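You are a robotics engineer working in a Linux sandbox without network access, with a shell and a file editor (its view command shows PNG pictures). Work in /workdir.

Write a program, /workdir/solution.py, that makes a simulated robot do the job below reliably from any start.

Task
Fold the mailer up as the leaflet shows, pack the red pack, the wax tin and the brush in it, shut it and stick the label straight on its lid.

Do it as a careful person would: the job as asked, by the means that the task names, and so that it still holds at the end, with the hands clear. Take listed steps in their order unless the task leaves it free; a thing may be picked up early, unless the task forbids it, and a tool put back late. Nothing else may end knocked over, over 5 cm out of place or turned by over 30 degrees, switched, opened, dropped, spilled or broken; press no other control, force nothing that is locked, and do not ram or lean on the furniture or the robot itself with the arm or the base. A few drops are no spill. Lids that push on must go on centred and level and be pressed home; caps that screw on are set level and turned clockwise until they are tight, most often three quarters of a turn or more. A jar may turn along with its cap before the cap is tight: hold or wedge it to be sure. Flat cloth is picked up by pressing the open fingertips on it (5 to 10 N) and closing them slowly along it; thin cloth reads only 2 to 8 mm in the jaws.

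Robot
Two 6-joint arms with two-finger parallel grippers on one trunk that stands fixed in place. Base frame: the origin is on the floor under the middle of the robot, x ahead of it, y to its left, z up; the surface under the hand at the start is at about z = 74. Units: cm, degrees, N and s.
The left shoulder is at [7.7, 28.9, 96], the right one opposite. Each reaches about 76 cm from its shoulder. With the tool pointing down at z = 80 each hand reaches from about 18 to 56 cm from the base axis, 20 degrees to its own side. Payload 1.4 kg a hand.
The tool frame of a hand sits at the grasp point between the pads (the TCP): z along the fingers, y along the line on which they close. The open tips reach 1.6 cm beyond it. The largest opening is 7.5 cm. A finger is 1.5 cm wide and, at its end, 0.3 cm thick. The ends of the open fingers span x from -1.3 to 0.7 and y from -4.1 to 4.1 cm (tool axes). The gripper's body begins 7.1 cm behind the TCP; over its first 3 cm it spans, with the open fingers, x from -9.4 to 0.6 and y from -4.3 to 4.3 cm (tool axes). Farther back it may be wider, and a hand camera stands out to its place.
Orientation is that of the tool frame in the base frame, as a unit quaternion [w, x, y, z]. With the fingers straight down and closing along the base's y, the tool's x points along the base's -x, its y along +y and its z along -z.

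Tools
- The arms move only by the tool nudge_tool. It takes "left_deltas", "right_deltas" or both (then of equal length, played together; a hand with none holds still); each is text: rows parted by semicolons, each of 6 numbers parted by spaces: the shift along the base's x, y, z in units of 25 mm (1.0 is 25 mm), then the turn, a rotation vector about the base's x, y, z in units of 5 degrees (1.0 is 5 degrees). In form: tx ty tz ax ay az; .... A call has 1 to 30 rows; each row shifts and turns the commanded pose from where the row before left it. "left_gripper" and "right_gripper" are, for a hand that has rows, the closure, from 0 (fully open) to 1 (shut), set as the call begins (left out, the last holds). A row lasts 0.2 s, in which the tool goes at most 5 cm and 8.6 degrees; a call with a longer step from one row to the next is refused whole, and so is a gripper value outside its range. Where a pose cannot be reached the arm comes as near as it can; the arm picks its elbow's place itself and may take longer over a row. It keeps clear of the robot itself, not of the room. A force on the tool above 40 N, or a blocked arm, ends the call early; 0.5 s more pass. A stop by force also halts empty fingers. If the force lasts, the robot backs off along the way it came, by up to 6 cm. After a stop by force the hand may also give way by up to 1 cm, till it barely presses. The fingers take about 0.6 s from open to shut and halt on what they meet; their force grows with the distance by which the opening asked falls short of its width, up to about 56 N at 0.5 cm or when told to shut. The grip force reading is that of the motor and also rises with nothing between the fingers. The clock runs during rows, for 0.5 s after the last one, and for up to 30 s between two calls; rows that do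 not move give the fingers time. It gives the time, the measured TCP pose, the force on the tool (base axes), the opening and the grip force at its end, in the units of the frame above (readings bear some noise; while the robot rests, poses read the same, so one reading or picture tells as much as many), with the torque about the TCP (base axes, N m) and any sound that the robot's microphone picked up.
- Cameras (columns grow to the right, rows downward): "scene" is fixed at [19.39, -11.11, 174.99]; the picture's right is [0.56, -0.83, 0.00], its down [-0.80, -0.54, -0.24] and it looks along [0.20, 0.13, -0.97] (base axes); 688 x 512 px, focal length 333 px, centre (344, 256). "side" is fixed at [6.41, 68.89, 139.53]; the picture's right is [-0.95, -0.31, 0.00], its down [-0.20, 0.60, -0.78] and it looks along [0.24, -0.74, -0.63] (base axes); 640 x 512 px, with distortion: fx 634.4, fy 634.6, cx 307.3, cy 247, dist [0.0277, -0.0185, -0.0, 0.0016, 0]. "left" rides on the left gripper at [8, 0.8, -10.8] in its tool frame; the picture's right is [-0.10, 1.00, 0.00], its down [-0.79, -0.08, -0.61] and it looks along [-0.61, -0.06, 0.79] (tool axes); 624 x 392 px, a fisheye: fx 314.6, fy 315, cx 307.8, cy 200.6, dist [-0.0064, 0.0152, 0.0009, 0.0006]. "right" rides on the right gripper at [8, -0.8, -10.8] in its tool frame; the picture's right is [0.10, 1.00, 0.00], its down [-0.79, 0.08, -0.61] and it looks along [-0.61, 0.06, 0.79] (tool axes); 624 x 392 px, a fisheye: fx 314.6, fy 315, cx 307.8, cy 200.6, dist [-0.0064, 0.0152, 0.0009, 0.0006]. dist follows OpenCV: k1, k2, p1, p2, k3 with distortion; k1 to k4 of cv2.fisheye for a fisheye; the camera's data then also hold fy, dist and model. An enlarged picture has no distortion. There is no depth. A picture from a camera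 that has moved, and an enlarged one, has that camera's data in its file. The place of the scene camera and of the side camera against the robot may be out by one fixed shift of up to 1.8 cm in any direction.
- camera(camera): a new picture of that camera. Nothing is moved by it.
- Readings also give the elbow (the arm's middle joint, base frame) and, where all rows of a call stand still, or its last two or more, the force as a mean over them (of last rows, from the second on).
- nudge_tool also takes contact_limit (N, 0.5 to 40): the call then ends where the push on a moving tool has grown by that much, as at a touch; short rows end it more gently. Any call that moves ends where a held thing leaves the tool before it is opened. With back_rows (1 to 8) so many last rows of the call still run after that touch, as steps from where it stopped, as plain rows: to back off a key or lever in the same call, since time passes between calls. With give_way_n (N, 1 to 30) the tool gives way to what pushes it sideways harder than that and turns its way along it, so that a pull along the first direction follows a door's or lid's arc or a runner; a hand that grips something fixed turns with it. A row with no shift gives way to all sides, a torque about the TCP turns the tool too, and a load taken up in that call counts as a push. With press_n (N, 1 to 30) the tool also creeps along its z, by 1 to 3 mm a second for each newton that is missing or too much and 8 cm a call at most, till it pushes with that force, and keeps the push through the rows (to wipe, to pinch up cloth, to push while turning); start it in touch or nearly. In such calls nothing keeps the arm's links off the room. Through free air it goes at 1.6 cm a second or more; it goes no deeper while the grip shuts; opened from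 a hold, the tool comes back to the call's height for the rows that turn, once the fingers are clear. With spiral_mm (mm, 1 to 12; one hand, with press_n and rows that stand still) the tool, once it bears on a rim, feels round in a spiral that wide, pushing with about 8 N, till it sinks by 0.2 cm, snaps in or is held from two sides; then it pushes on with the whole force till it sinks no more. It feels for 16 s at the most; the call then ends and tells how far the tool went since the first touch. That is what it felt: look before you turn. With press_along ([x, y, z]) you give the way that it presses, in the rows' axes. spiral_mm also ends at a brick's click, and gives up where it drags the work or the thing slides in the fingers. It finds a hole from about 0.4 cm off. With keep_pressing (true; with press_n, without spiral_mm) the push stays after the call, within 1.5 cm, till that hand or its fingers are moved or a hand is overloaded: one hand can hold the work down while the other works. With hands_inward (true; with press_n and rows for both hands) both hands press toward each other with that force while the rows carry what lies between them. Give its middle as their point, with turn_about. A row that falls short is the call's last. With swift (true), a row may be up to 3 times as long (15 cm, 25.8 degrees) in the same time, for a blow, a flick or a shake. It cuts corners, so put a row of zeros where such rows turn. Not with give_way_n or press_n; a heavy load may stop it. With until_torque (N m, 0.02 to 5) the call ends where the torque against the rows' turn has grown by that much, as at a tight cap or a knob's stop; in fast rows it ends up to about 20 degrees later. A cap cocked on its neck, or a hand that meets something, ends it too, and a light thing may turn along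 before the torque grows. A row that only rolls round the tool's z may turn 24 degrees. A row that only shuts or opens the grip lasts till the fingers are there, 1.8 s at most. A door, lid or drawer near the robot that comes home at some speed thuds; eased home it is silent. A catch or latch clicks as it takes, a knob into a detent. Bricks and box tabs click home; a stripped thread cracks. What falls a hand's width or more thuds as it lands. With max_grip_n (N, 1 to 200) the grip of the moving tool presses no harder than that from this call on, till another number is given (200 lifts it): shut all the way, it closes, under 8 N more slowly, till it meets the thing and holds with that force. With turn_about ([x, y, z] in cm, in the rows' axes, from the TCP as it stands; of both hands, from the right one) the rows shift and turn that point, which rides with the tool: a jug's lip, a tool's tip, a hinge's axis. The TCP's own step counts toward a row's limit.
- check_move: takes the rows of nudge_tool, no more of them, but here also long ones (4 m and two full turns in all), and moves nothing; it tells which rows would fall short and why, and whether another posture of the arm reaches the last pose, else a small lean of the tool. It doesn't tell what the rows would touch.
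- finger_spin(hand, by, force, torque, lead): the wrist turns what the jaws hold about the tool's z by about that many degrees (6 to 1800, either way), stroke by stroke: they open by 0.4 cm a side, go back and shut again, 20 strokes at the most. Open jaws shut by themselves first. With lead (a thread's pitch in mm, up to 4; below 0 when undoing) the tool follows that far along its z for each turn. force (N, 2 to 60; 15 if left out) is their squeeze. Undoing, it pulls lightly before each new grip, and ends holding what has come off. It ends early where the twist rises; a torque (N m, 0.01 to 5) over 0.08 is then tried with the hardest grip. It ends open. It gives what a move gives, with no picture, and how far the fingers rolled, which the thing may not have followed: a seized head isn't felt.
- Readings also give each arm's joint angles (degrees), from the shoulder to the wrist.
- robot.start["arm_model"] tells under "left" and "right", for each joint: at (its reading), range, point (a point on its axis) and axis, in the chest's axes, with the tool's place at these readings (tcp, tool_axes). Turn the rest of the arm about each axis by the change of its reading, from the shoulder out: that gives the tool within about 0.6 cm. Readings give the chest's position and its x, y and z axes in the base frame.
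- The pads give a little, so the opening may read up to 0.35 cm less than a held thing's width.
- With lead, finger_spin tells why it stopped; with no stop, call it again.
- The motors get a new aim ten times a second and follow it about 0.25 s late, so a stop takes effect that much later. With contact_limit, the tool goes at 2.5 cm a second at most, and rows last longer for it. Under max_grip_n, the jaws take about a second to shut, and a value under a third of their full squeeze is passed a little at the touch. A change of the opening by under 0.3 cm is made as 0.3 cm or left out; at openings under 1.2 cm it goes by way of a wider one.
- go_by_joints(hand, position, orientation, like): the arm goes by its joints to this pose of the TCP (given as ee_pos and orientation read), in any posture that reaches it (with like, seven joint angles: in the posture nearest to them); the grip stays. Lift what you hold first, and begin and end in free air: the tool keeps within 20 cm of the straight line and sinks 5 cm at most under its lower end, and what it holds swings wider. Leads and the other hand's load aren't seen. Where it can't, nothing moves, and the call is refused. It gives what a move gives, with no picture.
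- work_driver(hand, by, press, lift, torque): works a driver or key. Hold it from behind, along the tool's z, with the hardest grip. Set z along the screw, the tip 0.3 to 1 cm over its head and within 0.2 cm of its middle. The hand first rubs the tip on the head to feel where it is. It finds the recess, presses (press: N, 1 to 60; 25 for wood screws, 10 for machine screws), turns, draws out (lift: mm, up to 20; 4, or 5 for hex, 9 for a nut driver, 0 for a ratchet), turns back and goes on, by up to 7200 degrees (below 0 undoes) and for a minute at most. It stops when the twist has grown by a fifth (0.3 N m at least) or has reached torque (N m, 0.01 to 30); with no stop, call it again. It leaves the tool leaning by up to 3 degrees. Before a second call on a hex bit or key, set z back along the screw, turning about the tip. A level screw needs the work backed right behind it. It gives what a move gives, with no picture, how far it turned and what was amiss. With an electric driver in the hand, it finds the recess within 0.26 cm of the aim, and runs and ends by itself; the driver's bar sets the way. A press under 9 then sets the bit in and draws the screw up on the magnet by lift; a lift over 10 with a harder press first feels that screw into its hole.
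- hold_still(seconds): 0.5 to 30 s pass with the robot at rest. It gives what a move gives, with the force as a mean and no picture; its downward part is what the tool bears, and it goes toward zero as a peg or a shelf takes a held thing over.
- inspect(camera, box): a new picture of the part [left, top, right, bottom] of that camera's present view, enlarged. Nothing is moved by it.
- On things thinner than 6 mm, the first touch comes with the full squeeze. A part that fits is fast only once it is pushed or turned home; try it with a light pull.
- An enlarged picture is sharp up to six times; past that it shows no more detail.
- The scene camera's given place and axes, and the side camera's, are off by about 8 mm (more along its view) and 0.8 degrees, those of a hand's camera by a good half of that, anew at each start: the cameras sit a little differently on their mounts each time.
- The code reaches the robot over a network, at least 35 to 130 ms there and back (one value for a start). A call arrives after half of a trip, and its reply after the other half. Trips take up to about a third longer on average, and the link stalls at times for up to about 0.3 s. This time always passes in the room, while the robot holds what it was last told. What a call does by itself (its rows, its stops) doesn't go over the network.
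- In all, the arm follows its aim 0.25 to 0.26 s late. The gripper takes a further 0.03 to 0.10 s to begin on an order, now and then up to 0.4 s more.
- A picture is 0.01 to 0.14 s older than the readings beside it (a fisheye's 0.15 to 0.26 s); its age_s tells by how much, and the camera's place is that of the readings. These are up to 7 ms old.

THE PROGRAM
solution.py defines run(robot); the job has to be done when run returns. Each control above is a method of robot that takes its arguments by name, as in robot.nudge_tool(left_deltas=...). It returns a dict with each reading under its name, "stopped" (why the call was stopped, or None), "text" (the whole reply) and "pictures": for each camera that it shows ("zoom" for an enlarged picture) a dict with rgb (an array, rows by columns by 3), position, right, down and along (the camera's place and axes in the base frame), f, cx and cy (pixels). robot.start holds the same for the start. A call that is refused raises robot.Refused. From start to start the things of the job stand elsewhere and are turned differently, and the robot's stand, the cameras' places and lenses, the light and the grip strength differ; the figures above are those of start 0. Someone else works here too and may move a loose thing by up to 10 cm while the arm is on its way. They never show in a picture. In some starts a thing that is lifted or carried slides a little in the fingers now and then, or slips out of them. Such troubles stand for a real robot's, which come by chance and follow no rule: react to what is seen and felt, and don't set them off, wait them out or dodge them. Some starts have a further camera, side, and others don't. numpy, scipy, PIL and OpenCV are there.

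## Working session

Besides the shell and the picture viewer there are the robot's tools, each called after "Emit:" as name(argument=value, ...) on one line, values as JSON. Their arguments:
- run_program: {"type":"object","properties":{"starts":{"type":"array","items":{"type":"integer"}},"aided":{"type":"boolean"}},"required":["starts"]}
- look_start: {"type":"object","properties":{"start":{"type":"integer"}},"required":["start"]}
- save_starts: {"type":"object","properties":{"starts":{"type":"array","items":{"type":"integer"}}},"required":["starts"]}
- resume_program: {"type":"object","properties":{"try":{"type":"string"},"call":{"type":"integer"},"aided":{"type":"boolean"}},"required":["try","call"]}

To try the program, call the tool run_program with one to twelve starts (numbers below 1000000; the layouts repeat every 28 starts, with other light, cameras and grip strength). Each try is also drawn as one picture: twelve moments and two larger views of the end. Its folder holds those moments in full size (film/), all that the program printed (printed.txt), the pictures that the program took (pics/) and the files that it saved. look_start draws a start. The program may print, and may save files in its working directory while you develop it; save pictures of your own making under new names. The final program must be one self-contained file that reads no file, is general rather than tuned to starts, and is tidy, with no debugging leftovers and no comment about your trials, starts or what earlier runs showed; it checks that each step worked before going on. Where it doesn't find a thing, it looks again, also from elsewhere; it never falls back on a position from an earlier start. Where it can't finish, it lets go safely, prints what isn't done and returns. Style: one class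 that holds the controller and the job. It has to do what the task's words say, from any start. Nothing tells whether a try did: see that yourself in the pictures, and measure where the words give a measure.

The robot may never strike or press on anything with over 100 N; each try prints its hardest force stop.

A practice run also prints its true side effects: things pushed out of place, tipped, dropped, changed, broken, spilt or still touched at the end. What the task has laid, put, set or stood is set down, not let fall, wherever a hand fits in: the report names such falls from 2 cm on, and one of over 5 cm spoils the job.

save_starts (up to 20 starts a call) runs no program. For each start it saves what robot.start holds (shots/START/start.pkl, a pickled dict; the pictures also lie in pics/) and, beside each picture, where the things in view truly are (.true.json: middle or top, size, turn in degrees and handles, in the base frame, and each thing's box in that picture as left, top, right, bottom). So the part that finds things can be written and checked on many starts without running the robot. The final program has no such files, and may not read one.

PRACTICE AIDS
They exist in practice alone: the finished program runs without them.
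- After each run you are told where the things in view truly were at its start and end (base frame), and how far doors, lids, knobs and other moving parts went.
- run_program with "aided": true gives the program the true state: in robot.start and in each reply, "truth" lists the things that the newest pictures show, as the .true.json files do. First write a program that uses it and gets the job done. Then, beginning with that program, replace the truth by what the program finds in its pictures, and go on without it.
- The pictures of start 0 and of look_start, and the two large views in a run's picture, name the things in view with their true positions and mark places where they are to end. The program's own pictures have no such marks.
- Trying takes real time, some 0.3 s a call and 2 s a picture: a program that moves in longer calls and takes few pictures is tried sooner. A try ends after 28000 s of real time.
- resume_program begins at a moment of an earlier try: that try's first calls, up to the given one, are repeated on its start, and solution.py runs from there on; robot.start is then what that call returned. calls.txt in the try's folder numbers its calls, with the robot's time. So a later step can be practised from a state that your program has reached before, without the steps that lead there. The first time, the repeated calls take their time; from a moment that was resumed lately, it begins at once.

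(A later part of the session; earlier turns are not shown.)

View /workdir/tmp/a.png

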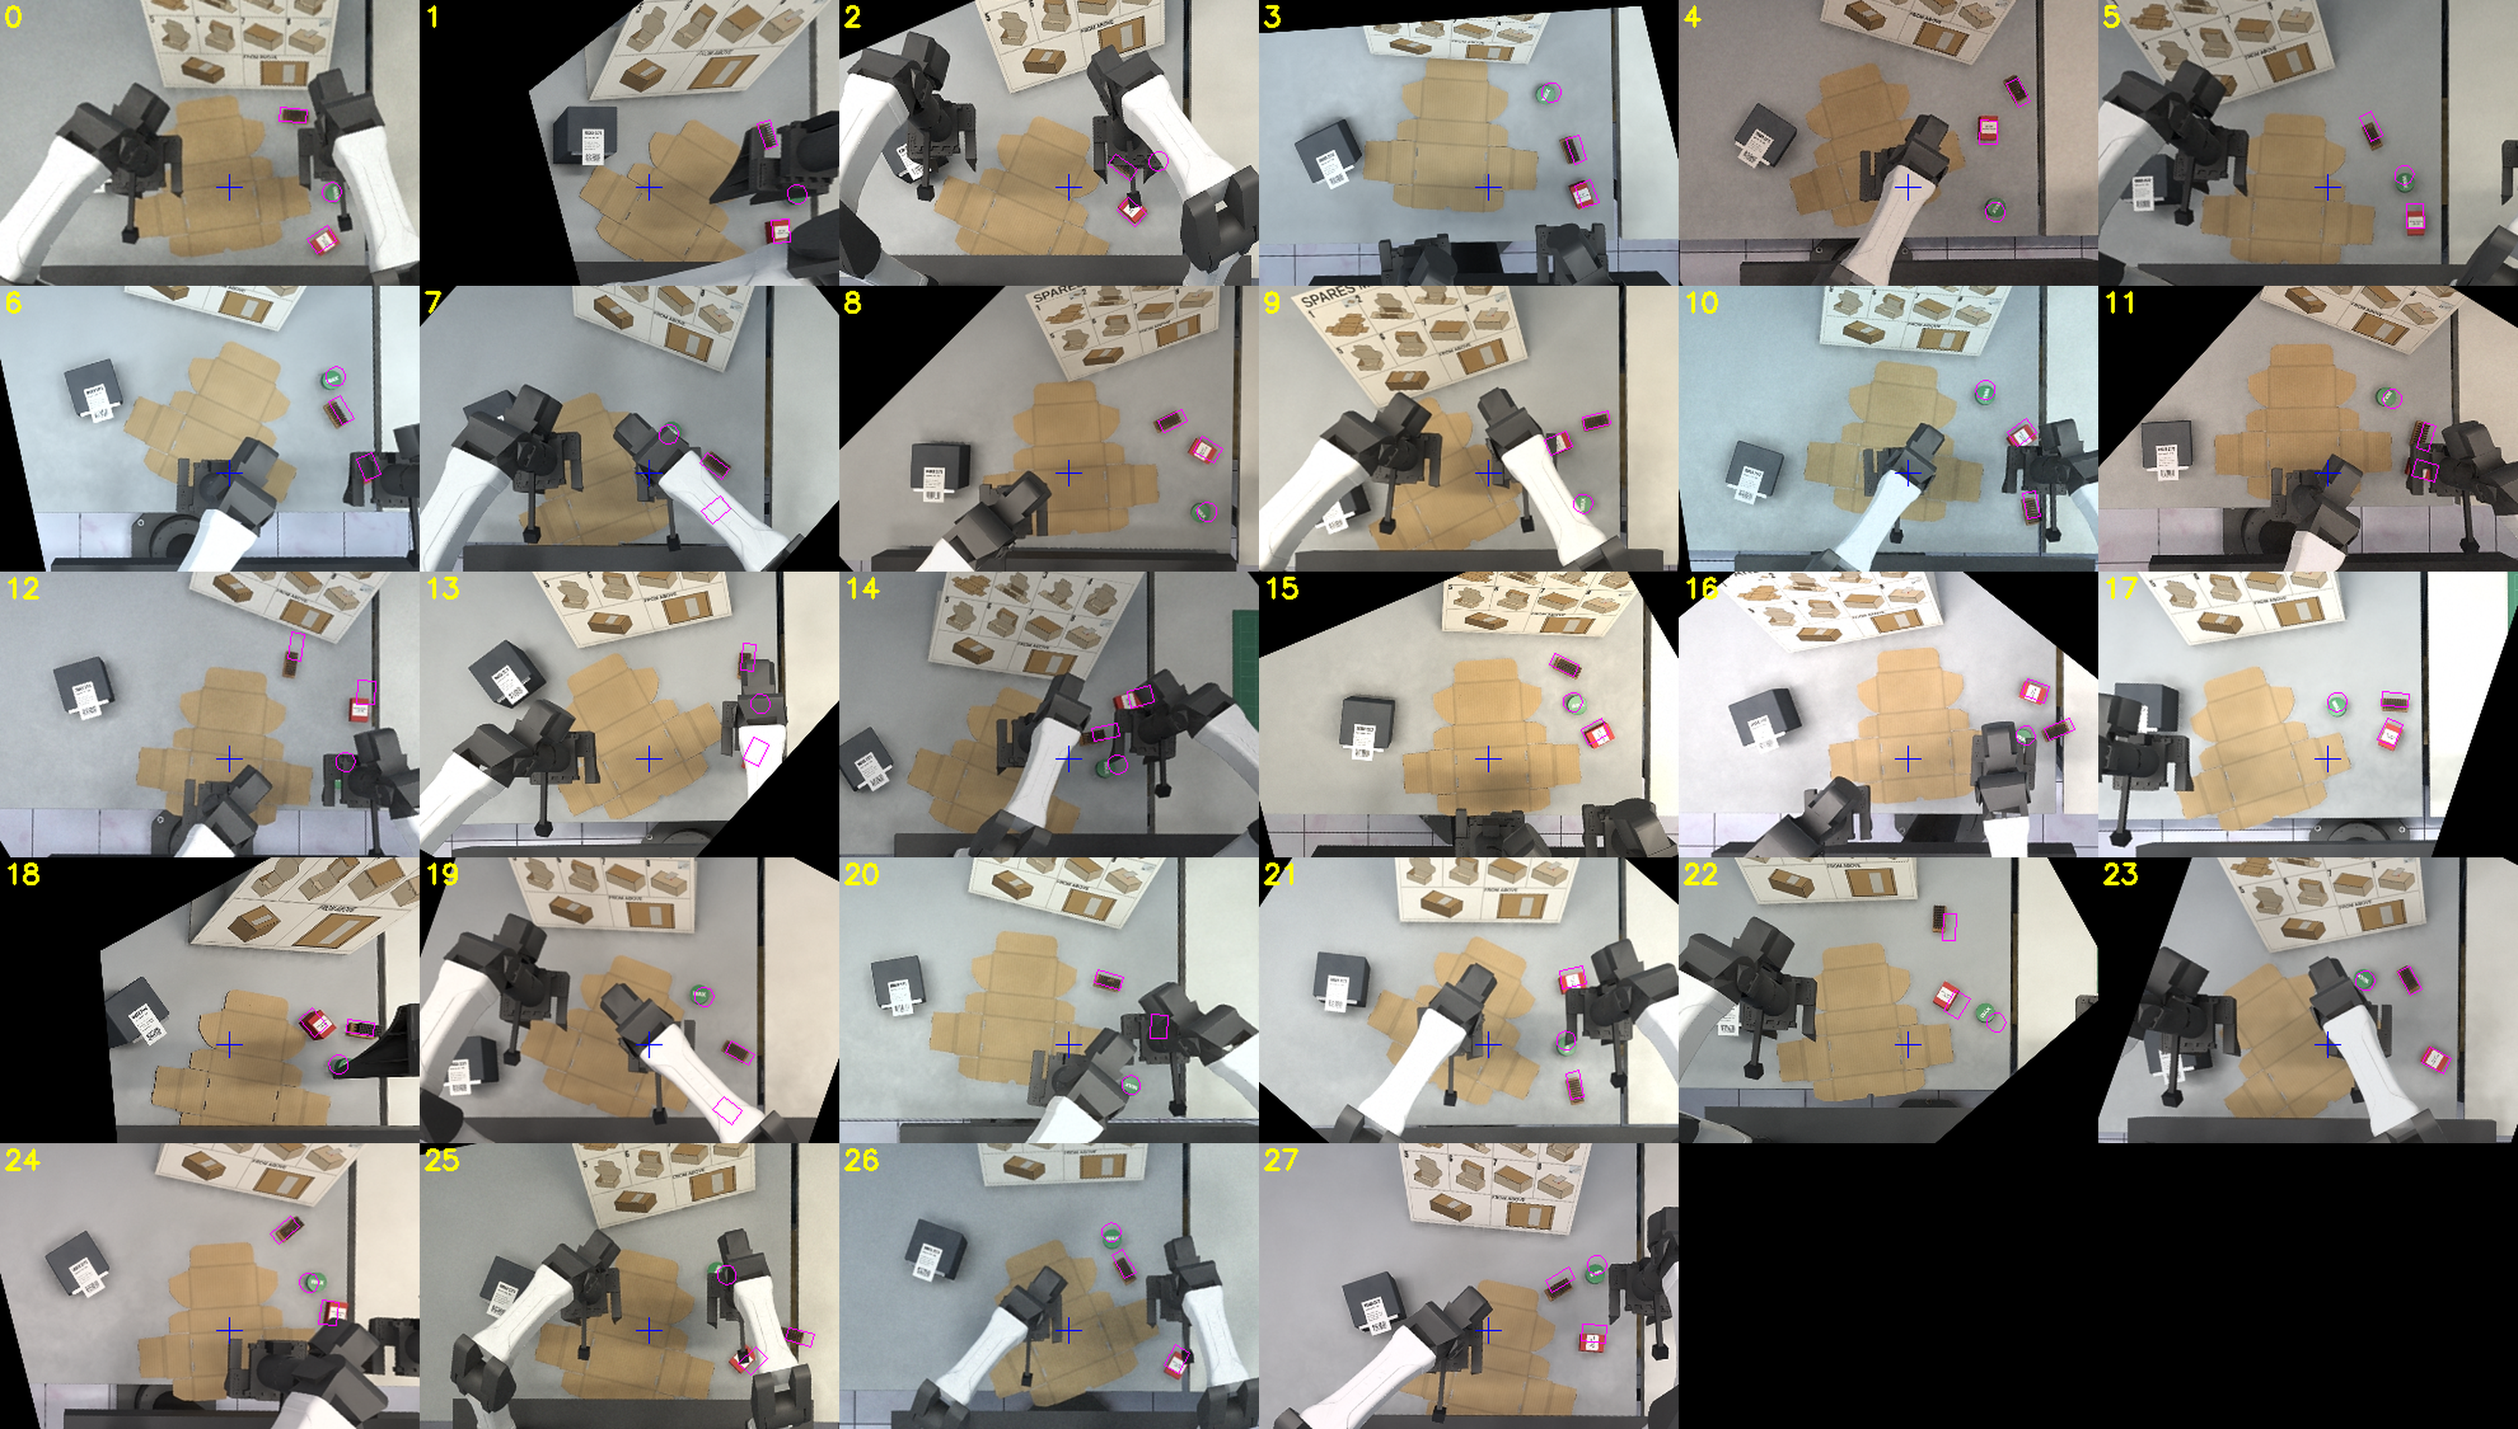

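```bash
cd /workdir/runs; for r in 023 030 036 037 039 040 044 054 056 057; do echo "## $r"; cut -c1-110 ${r}_start11/printed.txt | grep -v SAVE | head -17; done; ls 094_start1/pics | head -5; ls -la --time-style=full-iso 094_start*/printed.txt 094_start*/start.pkl | cut -c40-
```

```text
## 023
pinch |w5.52 f2 w5.52 f2 |w5.24 f12 w5.11 f5 12 TRUE [40.7, 4.6, 74.2] -90.0 0 LBE=36
swept 21 TRUE [40.8, 4.6, 74.1] -90.0 0 LBE=152
left back ear 13.1 151.7 80.4 0.5299934080421886
pinch |w5.68 f10 w5.68 f9 |w5.08 f6 w5.03 f3 35 TRUE [40.7, 4.4, 74.2] -90.0 0 LBE=80 RBE=20
swept 47 TRUE [41.1, 4.8, 74.1] -88.0 0 LBE=80 RBE=153
right back ear 3.9 153.0 80.8 0.5281045751633987
TROUBLE Trouble('stopped in row 4 (right hand): the force on the tool passed its limit at 40 N (the readings a
## 030
pinch zo -0.12 zi 0.09 w5.28 w4.68 61 TRUE [40.5, 4.6, 74.2] -89.0 0 RBE=81
front 66 TRUE [40.8, 4.8, 74.2] -89.0 0 RBE=81
pinch zo -0.13 zi 0.11 w5.60 w5.59 74 TRUE [40.5, 4.7, 74.1] -89.0 0 FW=37 RBE=81
front 79 TRUE [40.5, 4.7, 74.2] -89.0 0 FW=10 RBE=81
swept 87 TRUE [41.1, 4.7, 74.1] -87.0 0 FW=15 LBE=80
front 89 TRUE [41.1, 4.7, 74.1] -87.0 0 FW=15 LBE=80
swept 96 TRUE [41.1, 4.7, 74.1] -87.0 0 FW=15 LBE=80 RBE=81
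front 98 TRUE [41.1, 4.7, 74.1] -87.0 0 FW=15 LBE=80
ear swept 103 TRUE [41.1, 4.7, 74.1] -87.0 0 FW=12 LBE=80 RFE=-1
ear pinched 0.00 105 TRUE [41.1, 4.7, 74.1] -87.0 0 FW=12 LBE=80 RFE=-1
ear 108 TRUE [41.1, 4.7, 74.1] -87.0 0 FW=12 LBE=80 RFE=-1
ear swept 115 TRUE [41.1, 4.7, 74.1] -87.0 0 FW=12 RBE=81 RFE=-1
ear pinched 0.00 117 TRUE [41.1, 4.7, 74.1] -87.0 0 FW=12 LBE=80 RBE=81 RFE=-1
ear 121 TRUE [41.1, 4.7, 74.1] -87.0 0 FW=12 RBE=81 RFE=-1
## 036
 80 TRUE [40.5, 4.7, 74.2] -89.0 0 FW=10 RBE=81
lever 41 w 6.5 6.1 6.1 6.1 5.8 5.8 91 TRUE [40.6, 4.7, 74.1] -90.0 0 FW=54 RBE=81
rest 95 TRUE [41.0, 4.9, 74.2] -91.0 0 FW=27 RBE=81
TROUBLE Trouble('stopped in row 2 (right hand): the held thing left the tool; the commanded pose is now the me
## 037
 96 TRUE [41.0, 4.9, 74.2] -91.0 0 FW=27 RBE=81
lever 41 w 6.5 5.0 4.5 4.5 2.9 1.5 109 TRUE [41.0, 4.9, 74.1] -91.0 0 FW=118 LBE=80 RBE=81
rest 113 TRUE [41.8, 5.1, 74.2] -94.0 0 FW=65 RBE=80
lever 38 w 6.2 4.9 3.6 2.7 1.6 0.3 126 TRUE [42.7, 5.2, 74.1] -95.0 0 FW=134 LBE=80 RBE=80
rest 130 TRUE [45.0, 5.1, 74.2] -96.0 0 FW=75 RBE=80
lever 29 w 6.2 4.9 4.8 4.2 3.3 2.5 142 TRUE [44.9, 5.1, 74.1] -96.0 0 FW=136 LBE=80 LFE=-2 RBE=80 RFE=-2
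rest 146 TRUE [47.0, 5.4, 74.2] -94.0 0 FW=78 LFE=-1 RBE=80 RFE=-1
lever 23 w 6.2 5.5 5.3 4.8 3.6 2.6 158 TRUE [47.0, 5.4, 74.1] -94.0 0 FW=136 LBE=80 LFE=-2 RBE=80 RFE=-2
rest 162 TRUE [48.1, 5.8, 74.2] -94.0 0 FW=79 LBE=80 LFE=-1 RBE=80 RFE=-1
lever 20 w 6.2 5.2 5.2 4.8 3.5 2.7 172 TRUE [48.1, 5.8, 74.1] -94.0 0 FW=135 LBE=80 LFE=-2 RBE=80 RFE=-2
rest 176 TRUE [50.7, 6.0, 74.2] -93.0 0 FW=80 LFE=-1 RBE=80 RFE=-1
## 039
 114 TRUE [41.8, 5.1, 74.2] -94.0 0 FW=65 RBE=80
slid 120 TRUE [37.6, 5.9, 74.2] -92.0 0 FW=64 LBE=80 RBE=80
grip_fold 52 w0.28 127 TRUE [38.7, 6.0, 74.2] -91.0 0 FW=137 LBE=80 LFE=-3 RBE=80 RFE=-3
rest 131 TRUE [37.5, 6.0, 74.2] -92.0 0 FW=81 LFE=-1 RBE=80 RFE=-1
ear swept 137 TRUE [38.1, 6.1, 74.2] -89.0 0 FW=102 LBE=80 LFE=-1 RFE=12
ear pinched 0.00 139 TRUE [38.1, 6.1, 74.1] -89.0 0 FW=94 LBE=80 LFE=-1 RFE=4
ear 142 TRUE [38.6, 6.1, 74.1] -86.0 0 FW=81 LBE=80 LFE=-1 RFE=1
ear swept 150 TRUE [39.2, 6.1, 74.1] -89.0 0 FW=101 LFE=11 RBE=80 RFE=1
ear pinched 0.00 152 TRUE [39.2, 6.1, 74.1] -89.0 0 FW=92 LFE=3 RBE=80 RFE=1
ear 156 TRUE [39.6, 6.0, 74.1] -93.0 0 FW=81 LFE=1 RBE=80 RFE=1
## 040
 132 TRUE [37.5, 6.0, 74.2] -92.0 0 FW=81 LFE=-1 RBE=80 RFE=-1
ear swept 142 TRUE [37.8, 6.4, 74.2] -90.0 0 FW=77 LBE=80 LFE=-1 RBE=80 RFE=118
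ear pinched 1.04 144 TRUE [37.9, 6.6, 74.2] -90.0 0 FW=79 LBE=80 LFE=-1 RBE=80 RFE=172
ear 147 TRUE [37.9, 6.6, 74.2] -90.0 0 FW=78 LBE=80 LFE=-1 RFE=94
ear swept 159 TRUE [38.8, 6.0, 74.2] -93.0 0 FW=77 LBE=80 LFE=125 RBE=80 RFE=94
ear pinched 0.84 161 TRUE [38.7, 6.0, 74.2] -93.0 0 FW=80 LBE=80 LFE=172 RBE=80 RFE=94
ear 165 TRUE [38.7, 6.0, 74.2] -93.0 0 FW=78 LFE=94 RBE=80 RFE=94
 173 TRUE [38.7, 6.0, 74.2] -93.0 0 FW=78 LFE=94 RBE=80 RFE=94
pinch zo -0.14 zi 0.07 w6.10 w5.59 181 TRUE [38.6, 5.5, 74.2] -92.0 0 FW=78 LFE=94 RBE=80 RFE=93 RIW=45
inner 186 TRUE [38.9, 5.9, 74.2] -92.0 0 FW=78 LFE=94 RBE=80 RFE=94 RIW=18
raised 0.27 195 TRUE [36.6, 6.3, 74.1] -92.0 0 BW=8 FW=78 LBE=91 LFE=94 RBE=80
raised 0.27 198 TRUE [35.2, 6.4, 74.2] -92.0 0 BW=12 FW=78 LBE=91 LFE=94 RBE=80
raised 0.28 201 TRUE [34.2, 5.9, 74.1] -90.0 0 BW=5 FW=69 LBE=91 LFE=100 RBE=80 RIW=18
## 044
 187 (38.9 5.9 0.2 y-2 t0) FW=78 LFE=94 RBE=80 RFE=94 RIW=18
flat 199 (38.9 5.9 0.1 y-2 t0) LBE=172
 206 (38.9 5.9 0.2 y-2 t0)
flat 213 (38.9 5.9 0.1 y-2 t0) LBE=99 RBE=172
 220 (38.9 5.9 0.1 y-2 t0)
raised 0.21 228 (37.7 5.7 0.2 y-1 t0) BW=46 RBE=88
 229 (37.7 5.7 0.2 y-1 t0)
raised 0.21 244 (36.8 5.9 0.2 y-2 t0) BW=86 LBE=80
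 245 (36.8 5.8 0.2 y-2 t0)
TROUBLE Trouble('stopped in row 6 (right hand): the force on the tool passed its limit at 40 N (the readings a
## 054
 246 (36.8 5.8 0.2 y-2 t0) BW=86 FW=78 LBE=80 LFE=94
TIGHT 250
TIGHT 252
over 255 (37.1 5.8 0.1 y-3 t0) LBE=82 RBE=90 RFE=94
both 0.27 265 (37.1 5.8 0.1 y-3 t0) LBE=91 LFE=92
 FE BE [-4.   9.5  3.7] [3.31 9.49 3.3 ]
drag 268 (37.7 6.0 0.1 y-6 t0) LBE=96 LFE=96 RBE=87 RLW=-2
 FE BE [-3.89  9.24  3.7 ] [3.35 9.3  3.3 ]
 l [1.95 9.12 2.1 ] e [ 0.81 -0.28  0.46] F [-6.0, 2.3, 15.5] 0.28
drag 271 (37.8 6.0 0.1 y-6 t0) LBE=94 LFE=94
 FE BE [-4.    9.33  3.7 ] [3.24 9.39 3.3 ]
 l [1.88 9.3  0.94] e [ 0.76 -0.1  -0.19] F [-0.5, -0.3, 12.8] 0.28
held 278 (37.8 6.0 0.2 y-5 t0)
 FE BE [-3.83  9.3   3.7 ] [3.4  9.33 3.3 ]
TIGHT 281
scooped 284 (37.7 6.1 0.1 y-6 t0) RIW=35 ROW=45 RWT=9
pushed 287 (37.7 6.1 0.1 y-6 t0) RBE=91 RIW=47 ROW=90 RWT=31
## 056
 256 (37.1 5.8 0.1 y-3 t0) LBE=82 LFE=94 RBE=90 RFE=94
TIGHT 259
both 0.27 266 (37.1 5.8 0.1 y-3 t0) BW=86 LBE=89 LFE=89
 FE BE [-3.91  9.61  3.7 ] [3.3  9.59 3.3 ]
TIGHT 266
drag 269 (37.1 5.8 0.1 y-3 t0) LBE=91 LFE=91
 FE BE [-3.8   9.51  3.6 ] [3.31 9.49 3.3 ]
 l [0.38 9.44 1.94] e [0.05 0.09 0.23] F [-5.9, 1.1, 15.9] 0.29
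TIGHT 269
drag 272 (37.1 5.8 0.1 y-3 t0)
 FE BE [-3.5   9.43  3.4 ] [3.31 9.49 3.3 ]
 l [0.53 9.4  1.22] e [0.2  0.04 0.01] F [-3.2, -0.1, 13.9] 0.29
TIGHT 272
drag 275 (37.1 5.8 0.1 y-3 t0)
 FE BE [-3.3   9.44  3.3 ] [3.31 9.49 3.3 ]
 l [0.58 9.45 0.83] e [ 0.24  0.08 -0.08] F [-0.9, -0.4, 14.2] 0.29
TROUBLE TypeError("'>' not supported between instances of 'NoneType' and 'int'") [('go', 556)] if b.ang('front
## 057
 277 (37.1 5.8 0.1 y-3 t0) BW=86 LBE=91 LFE=91 RBE=90 RFE=94
held 283 (37.1 5.8 0.1 y-3 t0) FW=88
 FE BE [-3.3   9.44  3.3 ] [3.31 9.49 3.3 ]
TIGHT 286
scooped 289 (37.1 5.8 0.1 y-3 t0) RIW=36 ROW=46 RWT=10
pushed 292 (37.1 5.8 0.1 y-3 t0) RBE=92 RIW=47 ROW=90 RWT=33
TIGHT 292
rest 295 (37.1 5.8 0.1 y-3 t0) RIW=22 RWT=14
 296 (37.1 5.8 0.1 y-3 t0)
TIGHT 296
TIGHT 298
over 301 (37.1 5.8 0.1 y-3 t0) RIW=47 RWT=48
 302 (37.1 5.8 0.1 y-3 t0)
down 305 (37.1 5.8 0.1 y-3 t0) RWT=72
w3.93 308 (37.1 5.9 0.1 y-3 t0) RWT=86
w2.91 311 (37.1 5.9 0.1 y-3 t0) RIW=51 RWT=98
w2.17 314 (37.1 5.9 0.1 y-3 t0) RIW=63
000_left.json
000_left.png
000_right.json
000_right.png
000_scene.json
1-03 09:40:33.904135578 +0000 094_start1/printed.txt
1-03 09:36:10.977092221 +0000 094_start1/start.pkl
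1-03 09:40:19.244136236 +0000 094_start14/printed.txt
1-03 09:36:14.272147238 +0000 094_start14/start.pkl
1-03 09:40:21.472136136 +0000 094_start16/printed.txt
1-03 09:36:14.488147228 +0000 094_start16/start.pkl
1-03 09:40:00.076137097 +0000 094_start17/printed.txt
1-03 09:36:14.204147241 +0000 094_start17/start.pkl
```

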